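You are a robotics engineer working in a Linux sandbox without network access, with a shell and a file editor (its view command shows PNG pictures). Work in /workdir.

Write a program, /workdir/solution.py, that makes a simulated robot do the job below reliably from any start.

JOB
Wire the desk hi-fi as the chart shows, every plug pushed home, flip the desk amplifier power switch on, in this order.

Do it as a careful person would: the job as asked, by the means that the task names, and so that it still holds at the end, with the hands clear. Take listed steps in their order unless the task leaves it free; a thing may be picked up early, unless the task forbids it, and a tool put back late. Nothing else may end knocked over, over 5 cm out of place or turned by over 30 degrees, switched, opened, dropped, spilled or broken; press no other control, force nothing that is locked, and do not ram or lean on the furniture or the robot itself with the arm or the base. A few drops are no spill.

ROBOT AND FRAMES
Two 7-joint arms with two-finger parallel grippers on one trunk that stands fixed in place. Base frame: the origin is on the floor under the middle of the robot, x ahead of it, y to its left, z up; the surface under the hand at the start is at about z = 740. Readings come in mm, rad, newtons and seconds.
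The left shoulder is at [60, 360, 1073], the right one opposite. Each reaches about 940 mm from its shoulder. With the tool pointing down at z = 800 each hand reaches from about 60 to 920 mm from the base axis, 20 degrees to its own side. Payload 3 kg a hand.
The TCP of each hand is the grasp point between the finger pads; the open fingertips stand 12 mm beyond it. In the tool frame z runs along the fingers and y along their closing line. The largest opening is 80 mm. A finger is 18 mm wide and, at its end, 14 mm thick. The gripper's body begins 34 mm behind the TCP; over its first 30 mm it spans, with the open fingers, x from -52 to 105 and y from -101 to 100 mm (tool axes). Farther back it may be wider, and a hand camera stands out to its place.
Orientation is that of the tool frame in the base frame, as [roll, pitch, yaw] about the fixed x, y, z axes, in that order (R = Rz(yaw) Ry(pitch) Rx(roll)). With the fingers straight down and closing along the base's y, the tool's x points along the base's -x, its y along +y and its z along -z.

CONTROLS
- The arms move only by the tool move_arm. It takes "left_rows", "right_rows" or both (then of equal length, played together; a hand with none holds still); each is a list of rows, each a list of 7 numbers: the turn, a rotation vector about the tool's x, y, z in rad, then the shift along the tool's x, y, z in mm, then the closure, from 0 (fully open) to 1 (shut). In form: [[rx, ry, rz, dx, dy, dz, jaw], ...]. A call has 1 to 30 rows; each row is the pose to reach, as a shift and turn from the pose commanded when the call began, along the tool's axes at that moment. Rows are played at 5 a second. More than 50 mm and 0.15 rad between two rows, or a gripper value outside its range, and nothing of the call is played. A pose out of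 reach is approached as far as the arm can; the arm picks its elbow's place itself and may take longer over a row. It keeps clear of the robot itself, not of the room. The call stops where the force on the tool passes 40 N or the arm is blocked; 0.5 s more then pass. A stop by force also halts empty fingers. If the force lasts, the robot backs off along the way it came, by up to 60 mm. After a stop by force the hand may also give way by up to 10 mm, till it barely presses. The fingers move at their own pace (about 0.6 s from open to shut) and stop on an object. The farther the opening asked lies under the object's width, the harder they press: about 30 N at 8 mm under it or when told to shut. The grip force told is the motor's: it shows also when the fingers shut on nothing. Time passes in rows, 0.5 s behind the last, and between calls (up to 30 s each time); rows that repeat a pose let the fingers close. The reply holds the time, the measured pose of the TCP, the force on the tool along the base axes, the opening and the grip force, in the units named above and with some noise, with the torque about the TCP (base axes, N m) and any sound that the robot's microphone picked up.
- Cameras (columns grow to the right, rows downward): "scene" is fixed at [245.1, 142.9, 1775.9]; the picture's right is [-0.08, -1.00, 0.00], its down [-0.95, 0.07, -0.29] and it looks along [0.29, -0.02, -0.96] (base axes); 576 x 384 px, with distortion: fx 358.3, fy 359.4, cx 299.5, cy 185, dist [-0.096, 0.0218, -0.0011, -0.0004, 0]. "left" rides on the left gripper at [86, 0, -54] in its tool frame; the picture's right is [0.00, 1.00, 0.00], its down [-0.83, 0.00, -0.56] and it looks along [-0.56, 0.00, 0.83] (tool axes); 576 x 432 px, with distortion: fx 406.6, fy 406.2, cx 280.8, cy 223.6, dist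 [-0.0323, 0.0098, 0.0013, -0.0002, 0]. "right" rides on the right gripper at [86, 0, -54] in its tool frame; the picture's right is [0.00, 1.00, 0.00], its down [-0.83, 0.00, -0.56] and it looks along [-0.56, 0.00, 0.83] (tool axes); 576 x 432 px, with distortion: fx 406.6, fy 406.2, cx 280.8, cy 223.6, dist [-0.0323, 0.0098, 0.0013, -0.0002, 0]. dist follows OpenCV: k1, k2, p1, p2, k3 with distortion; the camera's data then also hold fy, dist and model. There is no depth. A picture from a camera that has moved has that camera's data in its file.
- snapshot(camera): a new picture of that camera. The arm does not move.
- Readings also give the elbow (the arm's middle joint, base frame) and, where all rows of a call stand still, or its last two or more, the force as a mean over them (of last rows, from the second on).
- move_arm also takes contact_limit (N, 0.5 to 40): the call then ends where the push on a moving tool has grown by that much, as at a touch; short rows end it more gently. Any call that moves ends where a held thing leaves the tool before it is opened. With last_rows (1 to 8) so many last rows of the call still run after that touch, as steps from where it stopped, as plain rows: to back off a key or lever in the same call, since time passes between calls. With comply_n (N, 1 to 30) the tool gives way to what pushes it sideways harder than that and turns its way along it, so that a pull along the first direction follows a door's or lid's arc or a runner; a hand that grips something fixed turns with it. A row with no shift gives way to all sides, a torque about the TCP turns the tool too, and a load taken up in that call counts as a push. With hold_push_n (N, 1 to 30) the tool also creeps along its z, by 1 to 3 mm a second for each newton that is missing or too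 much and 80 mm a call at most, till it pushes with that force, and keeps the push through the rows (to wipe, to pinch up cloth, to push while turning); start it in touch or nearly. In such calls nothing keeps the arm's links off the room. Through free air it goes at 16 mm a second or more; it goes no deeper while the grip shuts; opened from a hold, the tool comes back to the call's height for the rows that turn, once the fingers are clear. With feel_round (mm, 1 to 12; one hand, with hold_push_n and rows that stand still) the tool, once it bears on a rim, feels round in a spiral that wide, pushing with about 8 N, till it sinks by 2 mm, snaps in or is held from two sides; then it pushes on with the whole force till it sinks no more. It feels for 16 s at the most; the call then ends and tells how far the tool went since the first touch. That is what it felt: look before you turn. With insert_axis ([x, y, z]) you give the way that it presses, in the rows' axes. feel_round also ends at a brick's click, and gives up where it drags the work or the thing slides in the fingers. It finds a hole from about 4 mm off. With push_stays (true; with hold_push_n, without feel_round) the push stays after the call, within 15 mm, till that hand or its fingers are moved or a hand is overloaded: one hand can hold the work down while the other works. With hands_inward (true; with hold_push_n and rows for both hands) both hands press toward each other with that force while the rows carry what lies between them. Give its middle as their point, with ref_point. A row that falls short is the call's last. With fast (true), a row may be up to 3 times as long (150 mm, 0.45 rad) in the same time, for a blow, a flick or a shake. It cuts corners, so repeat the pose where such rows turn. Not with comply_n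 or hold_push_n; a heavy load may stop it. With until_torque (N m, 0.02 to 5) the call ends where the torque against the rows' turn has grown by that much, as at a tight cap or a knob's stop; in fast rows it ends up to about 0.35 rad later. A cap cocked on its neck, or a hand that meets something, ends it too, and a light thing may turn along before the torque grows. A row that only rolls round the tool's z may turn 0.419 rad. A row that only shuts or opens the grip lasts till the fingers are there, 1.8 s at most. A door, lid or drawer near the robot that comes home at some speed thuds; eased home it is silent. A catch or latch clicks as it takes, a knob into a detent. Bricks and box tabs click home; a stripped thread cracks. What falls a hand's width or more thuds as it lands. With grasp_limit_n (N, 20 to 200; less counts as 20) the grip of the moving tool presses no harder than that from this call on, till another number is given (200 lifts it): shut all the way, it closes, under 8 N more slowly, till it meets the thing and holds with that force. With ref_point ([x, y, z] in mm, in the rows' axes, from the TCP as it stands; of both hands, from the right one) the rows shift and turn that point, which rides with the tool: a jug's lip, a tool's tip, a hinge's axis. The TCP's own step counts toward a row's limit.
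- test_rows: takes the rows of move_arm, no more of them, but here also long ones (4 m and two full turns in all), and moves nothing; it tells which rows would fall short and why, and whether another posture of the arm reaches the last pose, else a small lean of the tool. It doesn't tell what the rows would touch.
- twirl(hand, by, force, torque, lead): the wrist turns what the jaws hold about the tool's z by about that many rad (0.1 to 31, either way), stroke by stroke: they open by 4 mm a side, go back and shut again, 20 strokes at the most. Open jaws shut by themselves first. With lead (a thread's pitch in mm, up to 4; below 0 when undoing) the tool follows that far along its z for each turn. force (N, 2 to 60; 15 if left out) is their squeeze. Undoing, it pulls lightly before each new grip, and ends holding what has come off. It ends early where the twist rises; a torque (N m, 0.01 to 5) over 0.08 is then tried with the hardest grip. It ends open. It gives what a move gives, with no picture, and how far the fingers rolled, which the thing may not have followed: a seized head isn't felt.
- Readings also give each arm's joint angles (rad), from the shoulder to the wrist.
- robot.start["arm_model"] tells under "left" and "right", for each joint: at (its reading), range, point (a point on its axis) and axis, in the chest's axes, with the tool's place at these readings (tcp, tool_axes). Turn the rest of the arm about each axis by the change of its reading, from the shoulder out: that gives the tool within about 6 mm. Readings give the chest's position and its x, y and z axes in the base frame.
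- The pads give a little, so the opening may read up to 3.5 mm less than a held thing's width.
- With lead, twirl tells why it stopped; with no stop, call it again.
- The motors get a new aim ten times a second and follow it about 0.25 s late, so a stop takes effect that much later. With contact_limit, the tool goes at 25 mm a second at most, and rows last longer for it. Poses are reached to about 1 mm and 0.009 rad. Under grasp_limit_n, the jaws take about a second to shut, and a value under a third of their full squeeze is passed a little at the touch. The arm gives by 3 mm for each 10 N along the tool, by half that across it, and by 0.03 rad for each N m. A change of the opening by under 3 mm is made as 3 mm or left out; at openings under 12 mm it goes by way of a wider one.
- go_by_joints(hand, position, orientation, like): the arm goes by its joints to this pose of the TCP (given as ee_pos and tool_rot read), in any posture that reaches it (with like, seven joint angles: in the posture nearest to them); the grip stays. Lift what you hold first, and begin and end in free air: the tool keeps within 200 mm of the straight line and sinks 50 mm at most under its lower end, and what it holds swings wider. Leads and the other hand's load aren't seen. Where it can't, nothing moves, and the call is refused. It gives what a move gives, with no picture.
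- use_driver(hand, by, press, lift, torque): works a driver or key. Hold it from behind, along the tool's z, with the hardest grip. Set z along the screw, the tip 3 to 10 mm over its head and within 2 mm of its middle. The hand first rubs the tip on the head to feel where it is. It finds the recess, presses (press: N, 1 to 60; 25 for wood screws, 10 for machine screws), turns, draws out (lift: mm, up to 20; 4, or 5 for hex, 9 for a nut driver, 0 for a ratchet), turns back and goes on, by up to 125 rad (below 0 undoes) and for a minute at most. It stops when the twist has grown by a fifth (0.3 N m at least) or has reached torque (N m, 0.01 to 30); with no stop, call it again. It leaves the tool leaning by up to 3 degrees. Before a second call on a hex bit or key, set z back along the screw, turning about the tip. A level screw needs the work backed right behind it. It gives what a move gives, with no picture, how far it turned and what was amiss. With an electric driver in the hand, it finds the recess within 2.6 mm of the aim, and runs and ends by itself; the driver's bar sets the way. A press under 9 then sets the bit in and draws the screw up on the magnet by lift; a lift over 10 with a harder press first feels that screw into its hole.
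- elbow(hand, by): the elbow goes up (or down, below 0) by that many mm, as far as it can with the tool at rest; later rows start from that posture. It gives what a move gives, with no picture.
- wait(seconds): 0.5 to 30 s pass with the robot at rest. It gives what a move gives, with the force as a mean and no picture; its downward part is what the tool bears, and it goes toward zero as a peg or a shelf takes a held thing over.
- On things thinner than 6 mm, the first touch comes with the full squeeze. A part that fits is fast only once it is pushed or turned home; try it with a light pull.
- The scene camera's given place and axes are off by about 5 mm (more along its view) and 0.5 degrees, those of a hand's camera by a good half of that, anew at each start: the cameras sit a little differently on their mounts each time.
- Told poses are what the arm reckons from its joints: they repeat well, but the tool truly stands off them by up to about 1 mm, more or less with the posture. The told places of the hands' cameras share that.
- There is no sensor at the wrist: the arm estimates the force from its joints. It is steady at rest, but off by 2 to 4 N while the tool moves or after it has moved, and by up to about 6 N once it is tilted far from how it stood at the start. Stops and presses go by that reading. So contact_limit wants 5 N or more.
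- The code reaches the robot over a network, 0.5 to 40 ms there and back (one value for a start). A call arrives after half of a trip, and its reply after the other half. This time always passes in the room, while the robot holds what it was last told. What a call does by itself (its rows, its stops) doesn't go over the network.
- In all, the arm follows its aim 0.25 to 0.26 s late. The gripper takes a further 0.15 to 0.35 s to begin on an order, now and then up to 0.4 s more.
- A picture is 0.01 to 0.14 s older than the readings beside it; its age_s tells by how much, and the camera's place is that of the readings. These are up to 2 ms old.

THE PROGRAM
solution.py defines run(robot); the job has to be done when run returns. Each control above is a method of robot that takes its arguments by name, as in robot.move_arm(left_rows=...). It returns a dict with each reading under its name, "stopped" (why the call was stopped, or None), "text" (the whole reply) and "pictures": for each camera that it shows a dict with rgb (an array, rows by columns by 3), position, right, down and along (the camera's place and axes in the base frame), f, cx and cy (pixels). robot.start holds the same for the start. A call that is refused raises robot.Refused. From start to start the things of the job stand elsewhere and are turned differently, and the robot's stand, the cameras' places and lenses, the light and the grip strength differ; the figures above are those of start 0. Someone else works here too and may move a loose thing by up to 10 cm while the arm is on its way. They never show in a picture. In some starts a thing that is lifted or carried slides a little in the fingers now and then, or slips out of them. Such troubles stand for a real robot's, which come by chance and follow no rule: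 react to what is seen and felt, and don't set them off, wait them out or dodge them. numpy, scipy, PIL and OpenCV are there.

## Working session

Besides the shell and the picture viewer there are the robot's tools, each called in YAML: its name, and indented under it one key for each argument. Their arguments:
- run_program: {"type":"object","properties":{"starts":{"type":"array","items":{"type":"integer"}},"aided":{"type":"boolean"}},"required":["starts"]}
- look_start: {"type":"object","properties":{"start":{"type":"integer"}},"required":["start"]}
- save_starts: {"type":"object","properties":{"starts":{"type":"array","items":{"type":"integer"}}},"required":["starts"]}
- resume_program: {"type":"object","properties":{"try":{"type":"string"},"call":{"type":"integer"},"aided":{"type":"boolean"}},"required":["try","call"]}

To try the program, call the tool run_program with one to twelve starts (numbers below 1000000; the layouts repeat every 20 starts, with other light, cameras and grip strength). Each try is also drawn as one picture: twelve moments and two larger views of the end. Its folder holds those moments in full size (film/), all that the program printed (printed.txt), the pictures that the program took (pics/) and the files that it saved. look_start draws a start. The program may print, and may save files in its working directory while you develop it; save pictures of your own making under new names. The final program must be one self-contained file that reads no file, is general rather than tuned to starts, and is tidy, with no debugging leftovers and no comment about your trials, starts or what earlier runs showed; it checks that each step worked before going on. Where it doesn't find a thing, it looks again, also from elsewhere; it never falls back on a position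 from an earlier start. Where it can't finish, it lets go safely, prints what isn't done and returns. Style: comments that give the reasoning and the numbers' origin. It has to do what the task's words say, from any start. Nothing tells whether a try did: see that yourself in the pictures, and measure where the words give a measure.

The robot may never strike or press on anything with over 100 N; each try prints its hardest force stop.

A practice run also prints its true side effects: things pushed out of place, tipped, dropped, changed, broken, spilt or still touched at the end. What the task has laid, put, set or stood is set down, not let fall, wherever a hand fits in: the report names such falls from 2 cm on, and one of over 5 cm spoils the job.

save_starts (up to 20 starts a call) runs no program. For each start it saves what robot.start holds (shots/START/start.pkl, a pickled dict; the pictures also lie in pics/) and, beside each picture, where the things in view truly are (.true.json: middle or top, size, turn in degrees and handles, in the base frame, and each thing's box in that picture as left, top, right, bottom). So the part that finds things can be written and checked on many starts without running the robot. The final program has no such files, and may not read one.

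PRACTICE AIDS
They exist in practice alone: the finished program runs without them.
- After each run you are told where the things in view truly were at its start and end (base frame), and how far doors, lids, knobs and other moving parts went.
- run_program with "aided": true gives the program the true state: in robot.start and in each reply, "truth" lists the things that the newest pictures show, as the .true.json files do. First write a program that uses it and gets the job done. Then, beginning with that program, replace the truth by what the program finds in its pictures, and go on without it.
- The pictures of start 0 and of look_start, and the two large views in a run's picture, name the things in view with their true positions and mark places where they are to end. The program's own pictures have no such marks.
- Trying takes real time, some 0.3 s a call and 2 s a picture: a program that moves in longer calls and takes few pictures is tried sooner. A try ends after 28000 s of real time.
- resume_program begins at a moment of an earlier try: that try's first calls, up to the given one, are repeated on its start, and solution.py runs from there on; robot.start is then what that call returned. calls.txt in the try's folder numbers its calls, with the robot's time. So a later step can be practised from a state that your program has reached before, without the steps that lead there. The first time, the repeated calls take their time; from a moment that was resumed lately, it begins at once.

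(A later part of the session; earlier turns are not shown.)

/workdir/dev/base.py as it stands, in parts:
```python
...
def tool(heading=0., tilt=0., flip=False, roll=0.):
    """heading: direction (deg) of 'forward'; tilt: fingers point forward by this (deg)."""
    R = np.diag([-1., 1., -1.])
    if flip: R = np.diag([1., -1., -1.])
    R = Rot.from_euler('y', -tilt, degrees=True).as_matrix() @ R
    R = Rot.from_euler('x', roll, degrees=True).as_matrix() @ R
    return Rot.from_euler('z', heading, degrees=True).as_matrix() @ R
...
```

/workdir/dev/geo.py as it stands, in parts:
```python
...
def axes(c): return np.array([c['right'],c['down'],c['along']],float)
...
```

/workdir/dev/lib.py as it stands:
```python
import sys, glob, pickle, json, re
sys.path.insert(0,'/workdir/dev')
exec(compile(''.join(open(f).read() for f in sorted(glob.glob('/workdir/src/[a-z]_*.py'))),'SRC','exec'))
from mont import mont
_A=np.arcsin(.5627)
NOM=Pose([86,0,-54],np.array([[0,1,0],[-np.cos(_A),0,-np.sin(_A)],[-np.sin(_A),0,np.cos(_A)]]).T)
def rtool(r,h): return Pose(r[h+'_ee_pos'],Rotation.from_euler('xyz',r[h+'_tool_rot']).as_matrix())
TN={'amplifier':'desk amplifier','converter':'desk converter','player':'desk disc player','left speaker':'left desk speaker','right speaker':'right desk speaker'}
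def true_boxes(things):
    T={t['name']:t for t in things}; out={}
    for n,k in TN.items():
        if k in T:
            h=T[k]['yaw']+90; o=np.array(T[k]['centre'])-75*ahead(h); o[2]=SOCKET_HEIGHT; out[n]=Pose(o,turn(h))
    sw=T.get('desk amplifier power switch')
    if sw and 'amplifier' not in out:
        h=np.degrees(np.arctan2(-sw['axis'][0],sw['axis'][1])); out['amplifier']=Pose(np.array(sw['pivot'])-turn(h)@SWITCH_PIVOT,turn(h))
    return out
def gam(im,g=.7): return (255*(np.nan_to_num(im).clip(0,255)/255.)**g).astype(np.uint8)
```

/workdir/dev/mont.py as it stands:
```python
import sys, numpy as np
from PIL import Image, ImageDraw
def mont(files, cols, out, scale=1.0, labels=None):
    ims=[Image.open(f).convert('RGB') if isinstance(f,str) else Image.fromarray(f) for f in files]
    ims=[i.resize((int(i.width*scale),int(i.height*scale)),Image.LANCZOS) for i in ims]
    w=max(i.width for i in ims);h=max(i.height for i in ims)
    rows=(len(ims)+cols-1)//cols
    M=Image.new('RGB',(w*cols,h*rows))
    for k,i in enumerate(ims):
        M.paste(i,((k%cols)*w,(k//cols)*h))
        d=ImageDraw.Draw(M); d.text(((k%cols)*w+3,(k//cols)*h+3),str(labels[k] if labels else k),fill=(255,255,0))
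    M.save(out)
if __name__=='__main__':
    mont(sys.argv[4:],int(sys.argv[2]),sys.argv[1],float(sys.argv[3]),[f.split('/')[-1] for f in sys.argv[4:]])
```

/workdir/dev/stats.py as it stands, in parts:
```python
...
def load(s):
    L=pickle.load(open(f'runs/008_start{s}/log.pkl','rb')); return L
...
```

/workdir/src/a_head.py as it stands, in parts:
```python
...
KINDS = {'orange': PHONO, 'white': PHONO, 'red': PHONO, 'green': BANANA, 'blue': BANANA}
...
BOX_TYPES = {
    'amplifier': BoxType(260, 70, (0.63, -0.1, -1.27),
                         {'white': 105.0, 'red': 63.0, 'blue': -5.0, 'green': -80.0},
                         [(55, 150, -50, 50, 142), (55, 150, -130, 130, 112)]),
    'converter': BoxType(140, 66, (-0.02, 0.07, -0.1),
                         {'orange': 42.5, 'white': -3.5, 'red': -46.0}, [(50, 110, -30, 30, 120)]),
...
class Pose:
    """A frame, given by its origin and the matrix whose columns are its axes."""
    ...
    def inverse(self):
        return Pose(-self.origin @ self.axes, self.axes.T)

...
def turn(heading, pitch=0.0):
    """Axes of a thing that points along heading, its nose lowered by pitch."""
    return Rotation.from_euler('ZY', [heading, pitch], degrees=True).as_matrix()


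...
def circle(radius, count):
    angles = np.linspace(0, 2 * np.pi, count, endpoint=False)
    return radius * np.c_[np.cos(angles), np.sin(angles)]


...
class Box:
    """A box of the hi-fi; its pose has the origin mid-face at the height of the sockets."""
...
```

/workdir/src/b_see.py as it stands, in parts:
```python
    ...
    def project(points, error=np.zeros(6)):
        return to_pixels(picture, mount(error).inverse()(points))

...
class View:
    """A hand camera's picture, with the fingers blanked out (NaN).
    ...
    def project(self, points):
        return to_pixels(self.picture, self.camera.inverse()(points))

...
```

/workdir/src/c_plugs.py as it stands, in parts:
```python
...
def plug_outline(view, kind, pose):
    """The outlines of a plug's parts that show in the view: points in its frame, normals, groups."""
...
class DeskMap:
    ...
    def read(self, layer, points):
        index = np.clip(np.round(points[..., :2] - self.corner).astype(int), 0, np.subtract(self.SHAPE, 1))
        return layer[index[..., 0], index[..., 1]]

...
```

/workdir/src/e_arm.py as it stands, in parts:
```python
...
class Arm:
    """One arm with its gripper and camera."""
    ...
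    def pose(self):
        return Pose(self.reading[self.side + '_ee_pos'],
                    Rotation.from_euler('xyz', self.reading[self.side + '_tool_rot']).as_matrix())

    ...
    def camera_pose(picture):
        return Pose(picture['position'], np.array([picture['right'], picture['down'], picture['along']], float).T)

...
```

run_program:
  starts: [4,10]
  aided: true

```text
start 4: the program ran to its end; ended at 1002 s after 570 calls; force stops 0; side effects: none; picture: runs/009_start4/film.png
truly, at the start (base frame, mm): orange digital lead middle [409.0, 218.0, 743.0]; orange phono plug middle [480.0, 282.0, 747.0], turned -79.0 degrees; orange phono plug middle [499.0, 184.0, 747.0], turned -79.0 degrees; white signal lead middle [387.0, 70.0, 743.0]; white phono plug middle [449.0, 140.0, 747.0], turned -70.0 degrees; white phono plug middle [480.0, 56.0, 747.0], turned -70.0 degrees; red signal lead middle [398.0, -136.0, 743.0]; red phono plug middle [447.0, -56.0, 747.0], turned -60.0 degrees; red phono plug middle [492.0, -134.0, 747.0], turned -60.0 degrees; blue speaker lead middle [343.0, 65.0, 743.0]; blue banana plug middle [478.0, 353.0, 747.0], turned -88.0 degrees; blue banana plug middle [501.0, -211.0, 747.0], turned -88.0 degrees; green speaker lead middle [395.0, -324.0, 743.0]; green banana plug middle [500.0, -276.0, 747.0], turned -97.0 degrees; green banana plug middle [486.0, -395.0, 747.0], turned -97.0 degrees; desk amplifier power switch middle [623.0, -225.0, 820.0], turned to -0.0 degrees (shut 0.0, open 36.0)
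truly, at the end (base frame, mm): orange digital lead middle [503.0, 165.0, 768.0]; orange phono plug middle [584.0, 210.0, 777.0], turned -90.0 degrees; orange phono plug middle [584.0, 122.0, 776.0], turned -89.0 degrees; white signal lead middle [469.0, -9.0, 771.0]; white phono plug middle [490.0, 70.0, 749.0], turned -73.0 degrees; white phono plug middle [584.0, -35.0, 776.0], turned -90.0 degrees; red signal lead middle [471.0, -46.0, 755.0]; red phono plug middle [500.0, 33.0, 748.0], turned -78.0 degrees; red phono plug middle [584.0, -77.0, 776.0], turned -90.0 degrees; blue speaker lead middle [343.0, 65.0, 743.0]; blue banana plug middle [478.0, 353.0, 747.0], turned -88.0 degrees; blue banana plug middle [501.0, -211.0, 747.0], turned -88.0 degrees; green speaker lead middle [395.0, -324.0, 743.0]; green banana plug middle [500.0, -276.0, 747.0], turned -97.0 degrees; green banana plug middle [486.0, -395.0, 747.0], turned -97.0 degrees; desk amplifier power switch middle [623.0, -225.0, 820.0], turned to -0.0 degrees (shut 0.0, open 36.0)
truly, parts that move: desk amplifier power switch turns from 0 (shut) to 36 (open) degrees: -0 at the start, -0 to -0 on the way, -0 at the end
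Setback: the orange plug does not sit well in the fingers
Setback: the orange plug does not sit well in the fingers
Setback: the orange plug is not in the converter
Setback: the orange plug does not sit well in the fingers
Setback: the orange plug does not sit well in the fingers
Setback: the orange plug is not in the converter
Setback: the white plug is not in the converter
Setback: the white plug is not in the converter
Setback: the white plug is not in the converter
Setback: the white plug is not in the converter
Setback: the white plug is not in the converter
Setback: the red plug is not where it was
Setback: the red plug is not where it was
Setback: the red plug is not where it was
Setback: the red plug is not where it was
Setback: the red plug does not sit well in the fingers
Setback: the red plug does not sit well in the fingers
Setback: the red plug does not sit well in the fingers
Setback: the red plug does not sit well in the fingers
Setback: the red plug does not sit well in the fingers
Not done: the red plug is not in the converter.
Not done: the green plug is not in the amplifier.
Not done: the green plug is not in the right speaker.
Not done: the blue plug is not in the left speaker.
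Not done: the blue plug is not in the amplifier.
Not done: the amplifier is not switched on.
calls 570 robot time 1002.1 real 1798

start 10: the program ran to its end; ended at 712 s after 514 calls; force stops 0; side effects: none; picture: runs/009_start10/film.png
truly, at the start (base frame, mm): orange digital lead middle [441.0, 241.0, 743.0]; orange phono plug middle [495.0, 320.0, 747.0], turned -66.0 degrees; orange phono plug middle [536.0, 229.0, 747.0], turned -65.0 degrees; white signal lead middle [388.0, 100.0, 743.0]; white phono plug middle [480.0, 122.0, 747.0], turned -106.0 degrees; white phono plug middle [456.0, 34.0, 747.0], turned -105.0 degrees; red signal lead middle [492.0, -54.0, 743.0]; red phono plug middle [547.0, 22.0, 747.0], turned -64.0 degrees; red phono plug middle [586.0, -59.0, 747.0], turned -64.0 degrees; blue speaker lead middle [383.0, 151.0, 736.0]; blue banana plug middle [583.0, 402.0, 747.0], turned -101.0 degrees; blue banana plug middle [477.0, -153.0, 747.0], turned -101.0 degrees; green speaker lead middle [459.0, -267.0, 743.0]; green banana plug middle [562.0, -214.0, 747.0], turned -94.0 degrees; green banana plug middle [553.0, -334.0, 747.0], turned -94.0 degrees; desk amplifier power switch middle [656.0, -231.0, 820.0], turned to -0.0 degrees (shut 0.0, open 36.0)
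truly, at the end (base frame, mm): orange digital lead middle [550.0, 125.0, 764.0]; orange phono plug middle [608.0, 102.0, 771.0], turned -136.0 degrees; orange phono plug middle [631.0, 126.0, 774.0], turned -97.0 degrees; white signal lead middle [551.0, 24.0, 765.0]; white phono plug middle [634.0, 79.0, 776.0], turned -90.0 degrees; white phono plug middle [629.0, -39.0, 776.0], turned -95.0 degrees; red signal lead middle [517.0, -46.0, 754.0]; red phono plug middle [556.0, 38.0, 747.0], turned -67.0 degrees; red phono plug middle [626.0, -81.0, 776.0], turned -94.0 degrees; blue speaker lead middle [383.0, 151.0, 736.0]; blue banana plug middle [583.0, 402.0, 747.0], turned -101.0 degrees; blue banana plug middle [477.0, -153.0, 747.0], turned -101.0 degrees; green speaker lead middle [459.0, -267.0, 743.0]; green banana plug middle [562.0, -214.0, 747.0], turned -94.0 degrees; green banana plug middle [553.0, -334.0, 747.0], turned -94.0 degrees; desk amplifier power switch middle [656.0, -231.0, 820.0], turned to -0.0 degrees (shut 0.0, open 36.0)
truly, parts that move: desk amplifier power switch turns from 0 (shut) to 36 (open) degrees: -0 at the start, -0 to -0 on the way, -0 at the end
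Setback: the orange plug does not sit well in the fingers
Setback: the orange plug is not in the converter
Setback: the orange plug is not where it was
Setback: the orange plug does not sit well in the fingers
Setback: the orange plug does not sit well in the fingers
Setback: the orange plug does not sit well in the fingers
Setback: the orange plug does not sit well in the fingers
Setback: the orange plug does not sit well in the fingers
Setback: the orange plug is not in the converter
Setback: the red plug does not sit well in the fingers
Setback: the red plug does not sit well in the fingers
Setback: the red plug does not sit well in the fingers
Setback: the red plug does not sit well in the fingers
Setback: the red plug does not sit well in the fingers
Setback: the red plug does not sit well in the fingers
Setback: the red plug does not sit well in the fingers
Setback: the red plug does not sit well in the fingers
Setback: the red plug does not sit well in the fingers
Setback: the red plug does not sit well in the fingers
Setback: the red plug does not sit well in the fingers
Not done: the red plug is not in the converter.
Not done: the orange plug is not in the converter.
Not done: the orange plug is not in the player.
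Not done: the green plug is not in the amplifier.
Not done: the green plug is not in the right speaker.
Not done: the blue plug is not in the left speaker.
Not done: the blue plug is not in the amplifier.
Not done: the amplifier is not switched on.
calls 514 robot time 711.6 real 1148
```

```bash
cd /workdir; cat >> dev/lib.py <<'E'
class Log:
    def __init__(s,run):
        s.dir=sorted(glob.glob(f'/workdir/runs/{run}'))[-1]; L=pickle.load(open(s.dir+'/log.pkl','rb'))
        s.calls=[e for e in L if 'call' in e]; s.events=[e for e in L if 'event' in e]
        s.mounts={h:[Pose(*m[1:]) for m in ms] for h,ms in s.events[-1]['mounts'].items()}
    def reading(s,n,key='left_ee_pos'):
        while key not in s.calls[n]: n-=1
        return s.calls[n]
    def snaps(s,what=None): return [e['n'] for e in s.calls if e['call']=='snapshot' and (what is None or what in e['stack'])]
    def picture(s,n):
        (h,p),=s.calls[n]['pictures'].items(); return h,{**p,'rgb':cv2.imdecode(p['rgb'],1)}
    def view(s,n):
        h,p=s.picture(n); told,m=s.mounts[h]
        return View(p,Arm.camera_pose(p)@told.inverse(),m,s.reading(n)[h+'_opening'])
    def boxes(s,n):
        e=[e for e in s.events if e['n']<=n and len(e['boxes'])==5][-1]; B={}
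        for k,(p,f) in e['boxes'].items(): B[k]=Box(k,Pose(*p[1:])); B[k].filled={c:Pose(*q[1:]) for c,q in f.items()}
        return B
    def plugs(s,n,colour=''):
        return [(t['name'].split()[0],Pose(t['centre'],turn(t['yaw']+90,t['tilt']-90))) for t in s.calls[n].get('truth',[]) if 'plug' in t['name'] and t['name'].startswith(colour)]
    def image(s,n,g=.7): return gam(s.picture(n)[1]['rgb'],g)
def unp(x): return Pose(*x[1:]) if isinstance(x,tuple) and x[0]=='pose' else x
def draw(im,v,colour,pose,col=(0,255,255),k=1):
    P=plug_outline(v,KINDS[colour],pose)[0]
    for q in v.project(pose(P)): cv2.circle(im,tuple(((q+.5)*k-.5).round().astype(int).tolist()),0 if k==1 else 1,col,-1)
def fp(p): return f'({p.origin[0]:.1f},{p.origin[1]:.1f},{p.origin[2]:.1f} h{p.heading:.0f} p{-np.degrees(np.arcsin(p.axes[2,0])):.0f})'
E
head -42 runs/009_start4/trace.txt | cut -c1-230
```

```text
#9-12 find_plug orange converter -> [P(498.1,183.8,747.0 h10 p-0) .]
#12-13 choose_grasp . orange P(498.1,183.8,747.0 h10 p-0) converter True -> G(c0 P(492.7,182.9,755.5 h10 p22) o30 firm=True)
#15-22 take orange P(498.1,183.8,747.0 h10 p-0) G(c0 P(492.7,182.9,755.5 h10 p22) o30 firm=True) -> [P(-1.6,0.0,9.5 h0 p-22) True]
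#22-24 measure_hold orange converter P(-1.6,0.0,9.5 h0 p-22) !! the orange plug does not sit well in the fingers
#8-24 connect orange converter True !! the orange plug does not sit well in the fingers
#24-29 set_down P(494.4,121.3,755.5 h-0 p22) -> None
#24-30 get_clear  -> None
#30-33 find_plug orange converter -> [P(501.0,122.7,747.0 h-0 p-0) .]
#33-34 choose_grasp . orange P(501.0,122.7,747.0 h-0 p-0) converter True -> G(c0 P(495.5,122.7,755.5 h-0 p22) o30 firm=True)
#36-43 take orange P(501.0,122.7,747.0 h-0 p-0) G(c0 P(495.5,122.7,755.5 h-0 p22) o30 firm=True) -> [P(-1.4,-0.0,9.9 h-0 p-22) True]
#43-45 measure_hold orange converter P(-1.4,-0.0,9.9 h-0 p-22) !! the orange plug does not sit well in the fingers
#30-45 connect orange converter True !! the orange plug does not sit well in the fingers
#45-50 set_down P(493.6,120.7,755.5 h-0 p22) -> None
#45-51 get_clear  -> None
#51-54 find_plug orange converter -> [P(500.2,120.7,747.0 h-0 p-0) .]
#54-55 choose_grasp . orange P(500.2,120.7,747.0 h-0 p-0) converter True -> G(c0 P(494.7,120.7,755.5 h-0 p22) o30 firm=True)
#57-64 take orange P(500.2,120.7,747.0 h-0 p-0) G(c0 P(494.7,120.7,755.5 h-0 p22) o30 firm=True) -> [P(-1.2,0.0,10.5 h0 p-22) True]
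#64-66 measure_hold orange converter P(-1.2,0.0,10.5 h0 p-22) -> P(0.5,0.0,13.6 h0 p-34)
#68-69 push P(577.8,121.3,776.3 h-0 p-0) -> False
#71-72 push P(577.8,121.3,776.3 h-0 p-0) -> False
#72-73 push P(577.8,121.3,776.3 h-0 p-0) -> False
#75-79 sticks_out orange P(577.8,121.3,776.3 h-0 p-0) -> None
#75-79 confirm orange converter !! the orange plug is not in the converter
#51-79 connect orange converter True !! the orange plug is not in the converter
#79-79 get_clear  -> None
#79-82 find_plug orange converter -> [P(561.3,129.1,747.0 h17 p-0) .]
#82-83 choose_grasp . orange P(561.3,129.1,747.0 h17 p-0) converter True -> G(c5 P(552.6,126.5,755.5 h17 p22) o30 firm=True)
#85-92 take orange P(561.3,129.1,747.0 h17 p-0) G(c5 P(552.6,126.5,755.5 h17 p22) o30 firm=True) -> [P(-5.1,0.0,11.7 h0 p-22) True]
#92-94 measure_hold orange converter P(-5.1,0.0,11.7 h0 p-22) !! the orange plug does not sit well in the fingers
#79-94 connect orange converter True !! the orange plug does not sit well in the fingers
#94-99 set_down P(494.5,121.0,755.5 h-1 p22) -> None
#94-100 get_clear  -> None
#100-103 find_plug orange converter -> [P(505.7,122.7,747.0 h1 p-0) .]
#103-104 choose_grasp . orange P(505.7,122.7,747.0 h1 p-0) converter True -> G(c0 P(500.2,122.5,755.5 h1 p22) o30 firm=True)
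#106-113 take orange P(505.7,122.7,747.0 h1 p-0) G(c0 P(500.2,122.5,755.5 h1 p22) o30 firm=True) -> [P(-1.7,-0.0,9.8 h-0 p-22) True]
#113-115 measure_hold orange converter P(-1.7,-0.0,9.8 h-0 p-22) !! the orange plug does not sit well in the fingers
#100-115 connect orange converter True !! the orange plug does not sit well in the fingers
#115-120 set_down P(494.5,122.6,755.5 h-1 p22) -> None
#115-121 get_clear  -> None
#121-124 find_plug orange converter -> [P(502.1,123.1,747.0 h1 p-0) .]
#124-125 choose_grasp . orange P(502.1,123.1,747.0 h1 p-0) converter True -> G(c0 P(496.7,123.0,755.5 h1 p22) o30 firm=True)
#127-134 take orange P(502.1,123.1,747.0 h1 p-0) G(c0 P(496.7,123.0,755.5 h1 p22) o30 firm=True) -> [P(-2.1,0.0,10.3 h0 p-22) True]
```

```bash
cd /workdir; cat > /tmp/a.py <<'E'
exec(open('/workdir/dev/lib.py').read())
out=[]
for run,ks in (('009_start4',(0,2,3,5,7,8)),('009_start10',(0,1,4,9,12,15))):
  L=Log(run); S=L.snaps('measure_hold')
  for k in ks:
    n=S[k]; v=L.view(n); im=L.image(n)
    ev=[e for e in L.events if e['event']=='take' and e['n']<n][-1]; c=ev['args'][0]; held=unp(ev['out'][0])
    T=min([p for _,p in L.plugs(n,c)],key=lambda p:np.linalg.norm(p.origin-v.tool.origin))
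    print(run,n,c,'prior',fp(v.tool@held),'true',fp(T),'rel',(v.tool@held).inverse()(T.origin).round(1))
    im=cv2.resize(im[232:,138:438],None,fx=2,fy=2); 
    for pose,col in ((v.tool@held,(0,255,255)),):
        P=plug_outline(v,KINDS[c],pose)[0]
        for q in v.project(pose(P)): cv2.circle(im,tuple(((q-[138,232]+.5)*2).astype(int).tolist()),1,col,-1)
    out.append(im)
mont(out,3,'view/a.png',1)
E
python3 /tmp/a.py
```

```text
009_start4 24 orange prior (493.8,121.6,802.7 h-0 p33) true (495.0,122.0,801.0 h0 p-33) rel [ 1.9  0.4 -0.7]
009_start4 66 orange prior (492.5,121.6,802.0 h0 p34) true (495.0,122.0,800.0 h4 p-36) rel [ 3.2  0.4 -0.3]
009_start4 94 orange prior (496.8,121.3,800.3 h-1 p34) true (499.0,121.0,798.0 h-2 p-34) rel [ 3.1 -0.3 -0.6]
009_start4 136 orange prior (494.0,121.8,801.7 h-0 p34) true (497.0,122.0,800.0 h4 p-36) rel [3.5 0.2 0.2]
009_start4 185 orange prior (495.4,208.8,802.2 h-0 p34) true (498.0,209.0,801.0 h9 p-34) rel [2.8 0.2 0.4]
009_start4 209 white prior (492.7,76.0,802.8 h-1 p33) true (495.0,76.0,802.0 h-1 p-33) rel [2.3 0.  0.6]
009_start10 24 orange prior (549.2,121.9,801.8 h0 p34) true (549.0,122.0,801.0 h2 p-34) rel [ 0.3  0.1 -0.8]
009_start10 45 orange prior (549.0,121.5,801.9 h-0 p34) true (548.0,122.0,804.0 h7 p-43) rel [-2.   0.6  1.2]
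009_start10 123 orange prior (532.2,117.6,801.6 h10 p34) true (532.0,118.0,801.0 h30 p-34) rel [ 0.2  0.4 -0.6]
009_start10 244 white prior (547.6,-40.1,799.9 h-4 p34) true (548.0,-41.0,799.0 h-13 p-34) rel [ 0.9 -0.9 -0.5]
009_start10 318 red prior (547.1,36.9,802.7 h-1 p34) true (547.0,37.0,802.0 h8 p-34) rel [ 0.3  0.1 -0.7]
009_start10 381 red prior (546.7,36.9,803.0 h-0 p33) true (547.0,37.0,803.0 h8 p-34) rel [0.2 0.1 0.2]
```

View /workdir/view/a.png

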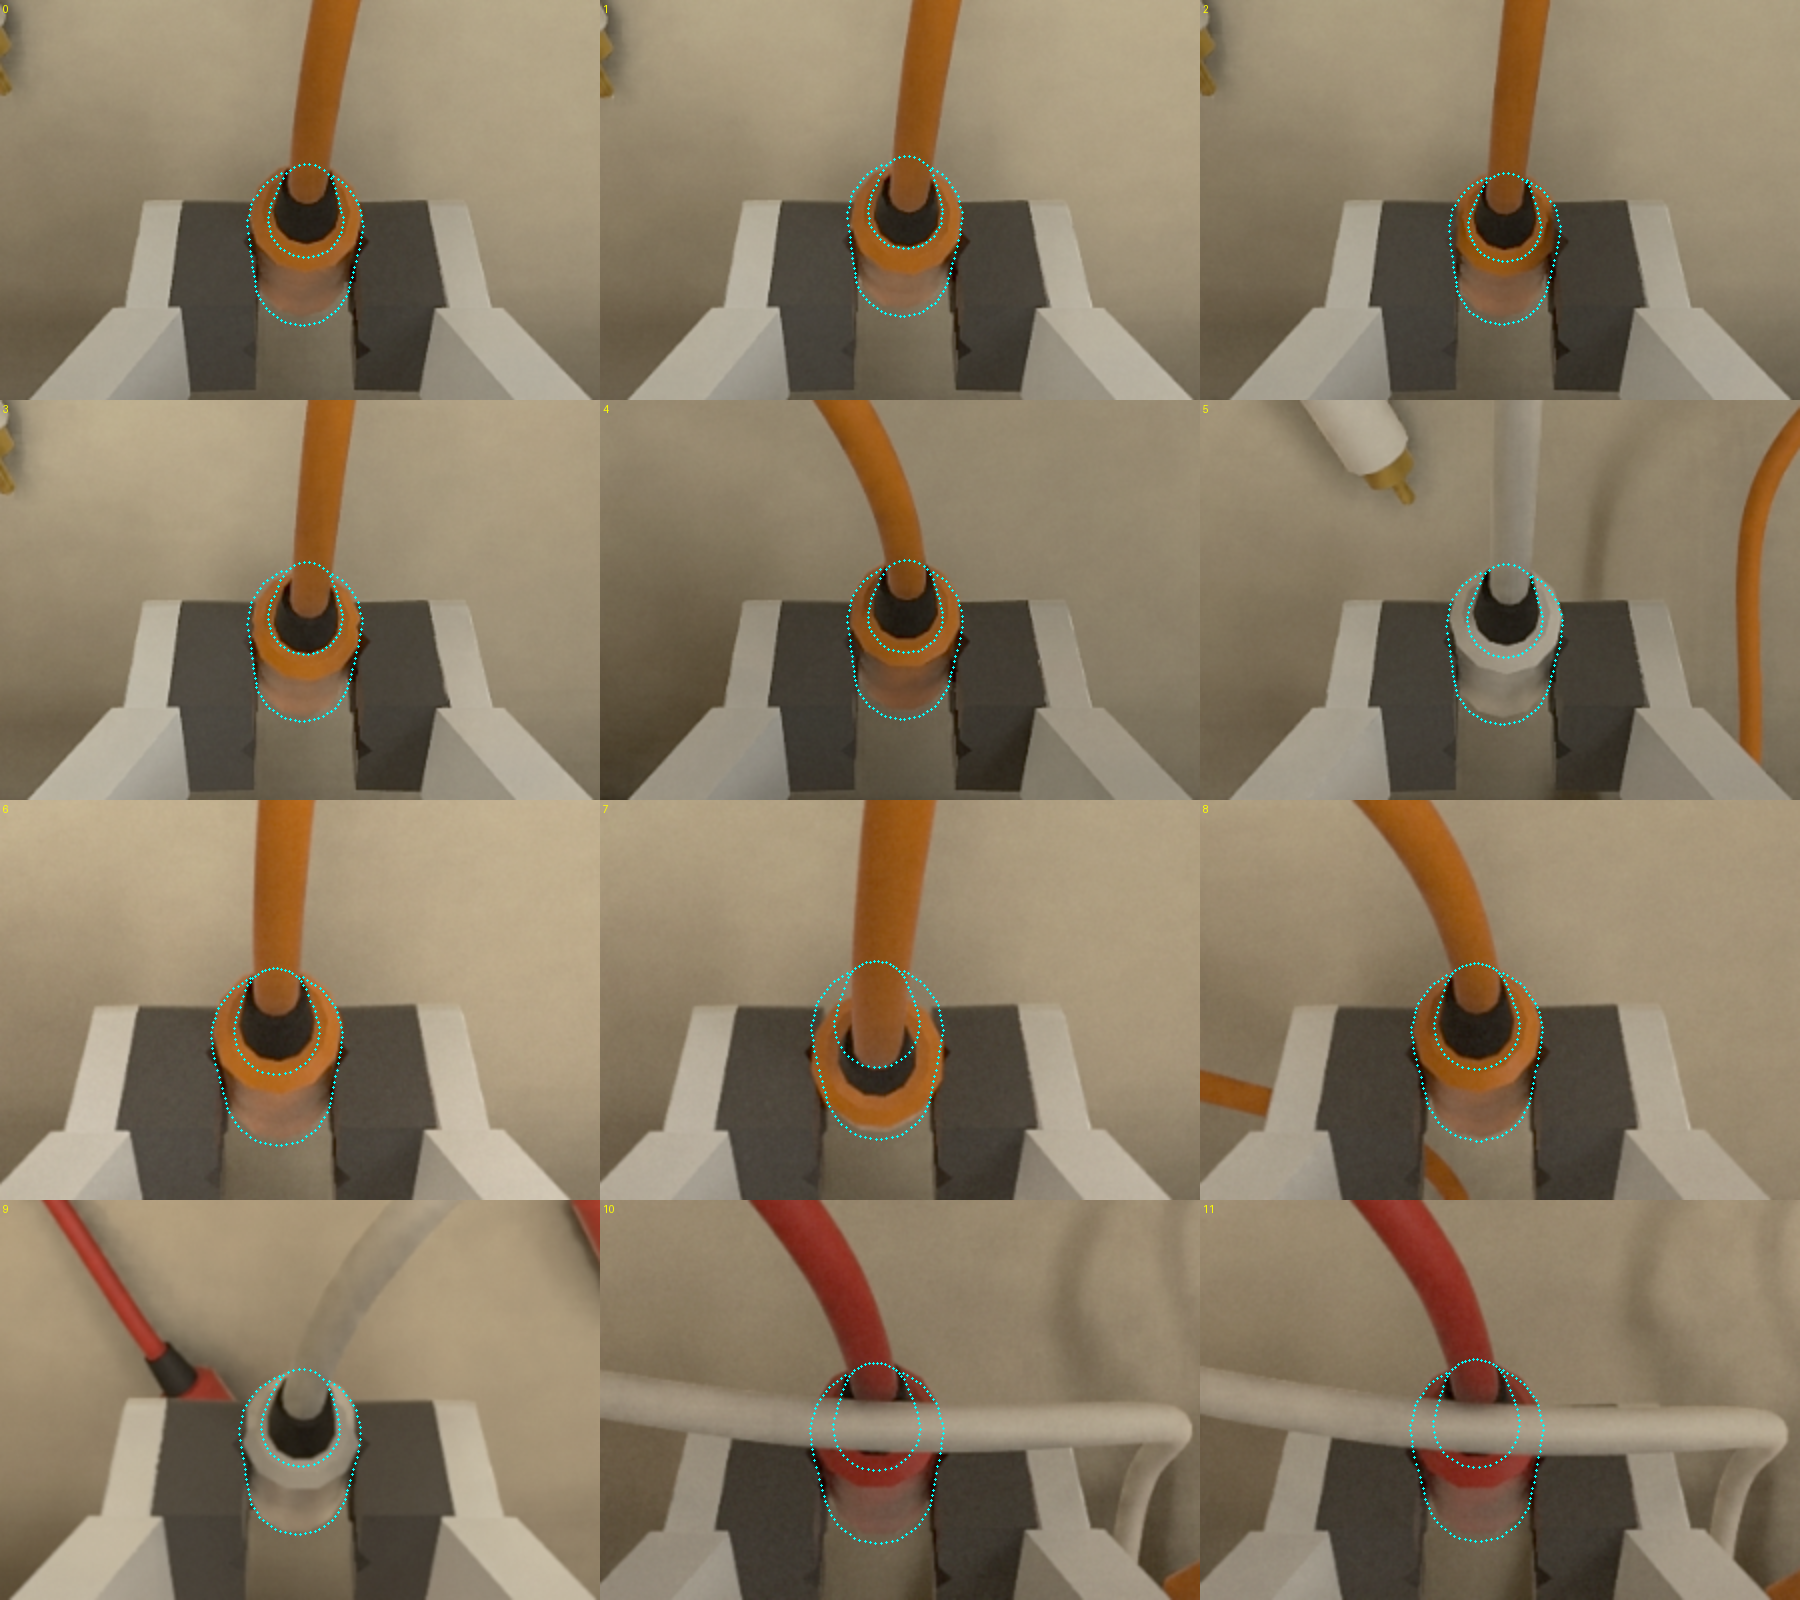

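```bash
cd /workdir; cat > /tmp/a.py <<'E'
exec(open('/workdir/dev/lib.py').read())
for run in ('009_start4','009_start10'):
  L=Log(run); TB=true_boxes([x for e in L.calls for x in e.get('truth',[])])
  print(run,{n:fp(p) for n,p in TB.items()})
  for h,(t,m) in L.mounts.items(): print(h,'told',t.origin.round(1),'err',(m.origin-t.origin).round(1),np.degrees(Rotation.from_matrix(m.axes@t.axes.T).as_rotvec()).round(2))
  seen={}
  for e in L.events:
    if e['event']=='locate_socket':
        c,n=e['args']; k=Pose([0,BOX_TYPES[n].sockets[c],0]); p=unp(e['boxes'][n][0])
        seen.setdefault((e['side'],c,n),[]).append([*(TB[n]@k).inverse()((p@k).origin)[:2].round(1).tolist(),round(p.heading-TB[n].heading,1)])
  for k,v in seen.items(): print('  ',k,v[:5])
  d={}
  for e in L.events:
    if e['event']=='find_plug' and e['out']:
        p=unp(e['out'][0]); T=min([q for _,q in L.plugs(e['n'],e['args'][0])],key=lambda q:np.linalg.norm(p.origin-q.origin))
        d.setdefault(e['side'],[]).append((p.origin-T.origin)[:2])
  print('  top',{k:(np.median(v,0).round(1),np.std(v,0).round(1)) for k,v in d.items()})
  ns=L.snaps('locate_socket')[:3]
  for n in ns:
    h,p=L.picture(n); v=L.view(n); print('  tool by cam',fp(v.tool),'told',fp(rtool(L.reading(n),h)),p['age_s'])
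E
python3 /tmp/a.py
```

```text
009_start4 {'amplifier': '(599.0,-140.0,776.3 h-0 p-0)', 'converter': '(600.0,80.0,776.3 h-0 p-0)', 'player': '(600.0,245.0,776.3 h-0 p-0)', 'left speaker': '(591.0,399.0,776.3 h-0 p-0)', 'right speaker': '(577.0,-348.0,776.3 h-0 p-0)'}
left told [ 85.5   0.5 -53.5] err [ 4.  -2.7 -6.1] [-0.   -0.25 -0.08]
right told [ 87.1  -0.4 -54.2] err [ 4.3 -2.6  0.4] [-0.11 -0.13  0.14]
   ('left', 'orange', 'converter') [[-6.2, -1.1, -0.2], [-6.2, -1.6, -0.2], [-6.7, -1.3, -0.1], [-5.4, -0.7, -0.7], [-5.4, -0.1, -0.7]]
   ('left', 'orange', 'player') [[-4.4, -1.6, -0.5]]
   ('left', 'white', 'converter') [[-6.4, -0.6, -0.9], [-7.3, -0.7, -0.8], [-7.1, -1.2, -0.6], [-6.6, -1.3, -0.5], [-7.0, -1.4, -0.6]]
   ('right', 'white', 'amplifier') [[-1.8, -0.5, 0.0]]
   ('right', 'red', 'amplifier') [[-1.2, -0.5, -0.2]]
   ('left', 'red', 'converter') [[-7.7, -0.3, -1.3], [-7.7, 0.0, -1.3], [-8.1, -0.2, -1.5], [-8.0, -0.1, -1.5], [-8.2, -0.7, -1.4]]
  top {'left': (array([-1.7,  0.1]), array([0.4, 0.6])), 'right': (array([-1.7,  0. ]), array([0.5, 0.3]))}
  tool by cam (539.0,130.9,828.1 h0 p22) told (539.6,130.8,828.6 h-0 p22) 0.122
  tool by cam (538.2,122.1,827.9 h-0 p22) told (538.7,122.0,828.3 h-0 p22) 0.116
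  tool by cam (537.9,121.6,827.9 h0 p22) told (538.5,121.4,828.4 h-0 p22) 0.116
009_start10 {'amplifier': '(638.2,-144.8,776.3 h-4 p0)', 'converter': '(650.0,83.0,776.3 h-0 p-0)', 'player': '(649.0,245.0,776.3 h-0 p-0)', 'left speaker': '(646.1,392.1,776.3 h3 p-0)', 'right speaker': '(649.0,-357.7,776.3 h-1 p0)'}
left told [ 87.3   0.6 -53.4] err [-7.6  0.3  2.4] [-0.25 -0.07  0.05]
right told [ 85.8  -0.8 -54.2] err [-2.8 -1.1 -0.3] [-0.05 -0.09 -0.2 ]
   ('left', 'orange', 'converter') [[-1.8, -3.6, 0.1], [-1.6, -3.8, 0.2], [-13.9, -2.5, 6.8], [-21.6, -6.8, 11.1], [-18.7, -8.2, 10.2]]
   ('left', 'white', 'converter') [[-3.6, 1.8, -1.8]]
   ('right', 'white', 'amplifier') [[-0.2, 0.2, 0.1]]
   ('right', 'red', 'amplifier') [[-0.8, 0.3, -0.1]]
   ('left', 'red', 'converter') [[-2.2, -0.7, -0.5], [-2.3, -0.5, -0.8], [-2.5, -0.5, -0.4], [-2.1, -0.6, -0.4], [-2.5, -0.6, -0.3]]
  top {'left': (array([-0.3, -1.2]), array([3.8, 4.1])), 'right': (array([0.1, 1.5]), array([0. , 0.5]))}
  tool by cam (589.2,117.5,829.1 h-0 p22) told (589.3,117.6,828.9 h-0 p22) 0.083
  tool by cam (593.2,122.1,828.9 h-0 p22) told (593.6,122.1,828.6 h-0 p22) 0.074
  tool by cam (593.2,120.7,828.7 h0 p22) told (593.1,120.7,828.5 h0 p22) 0.093
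```

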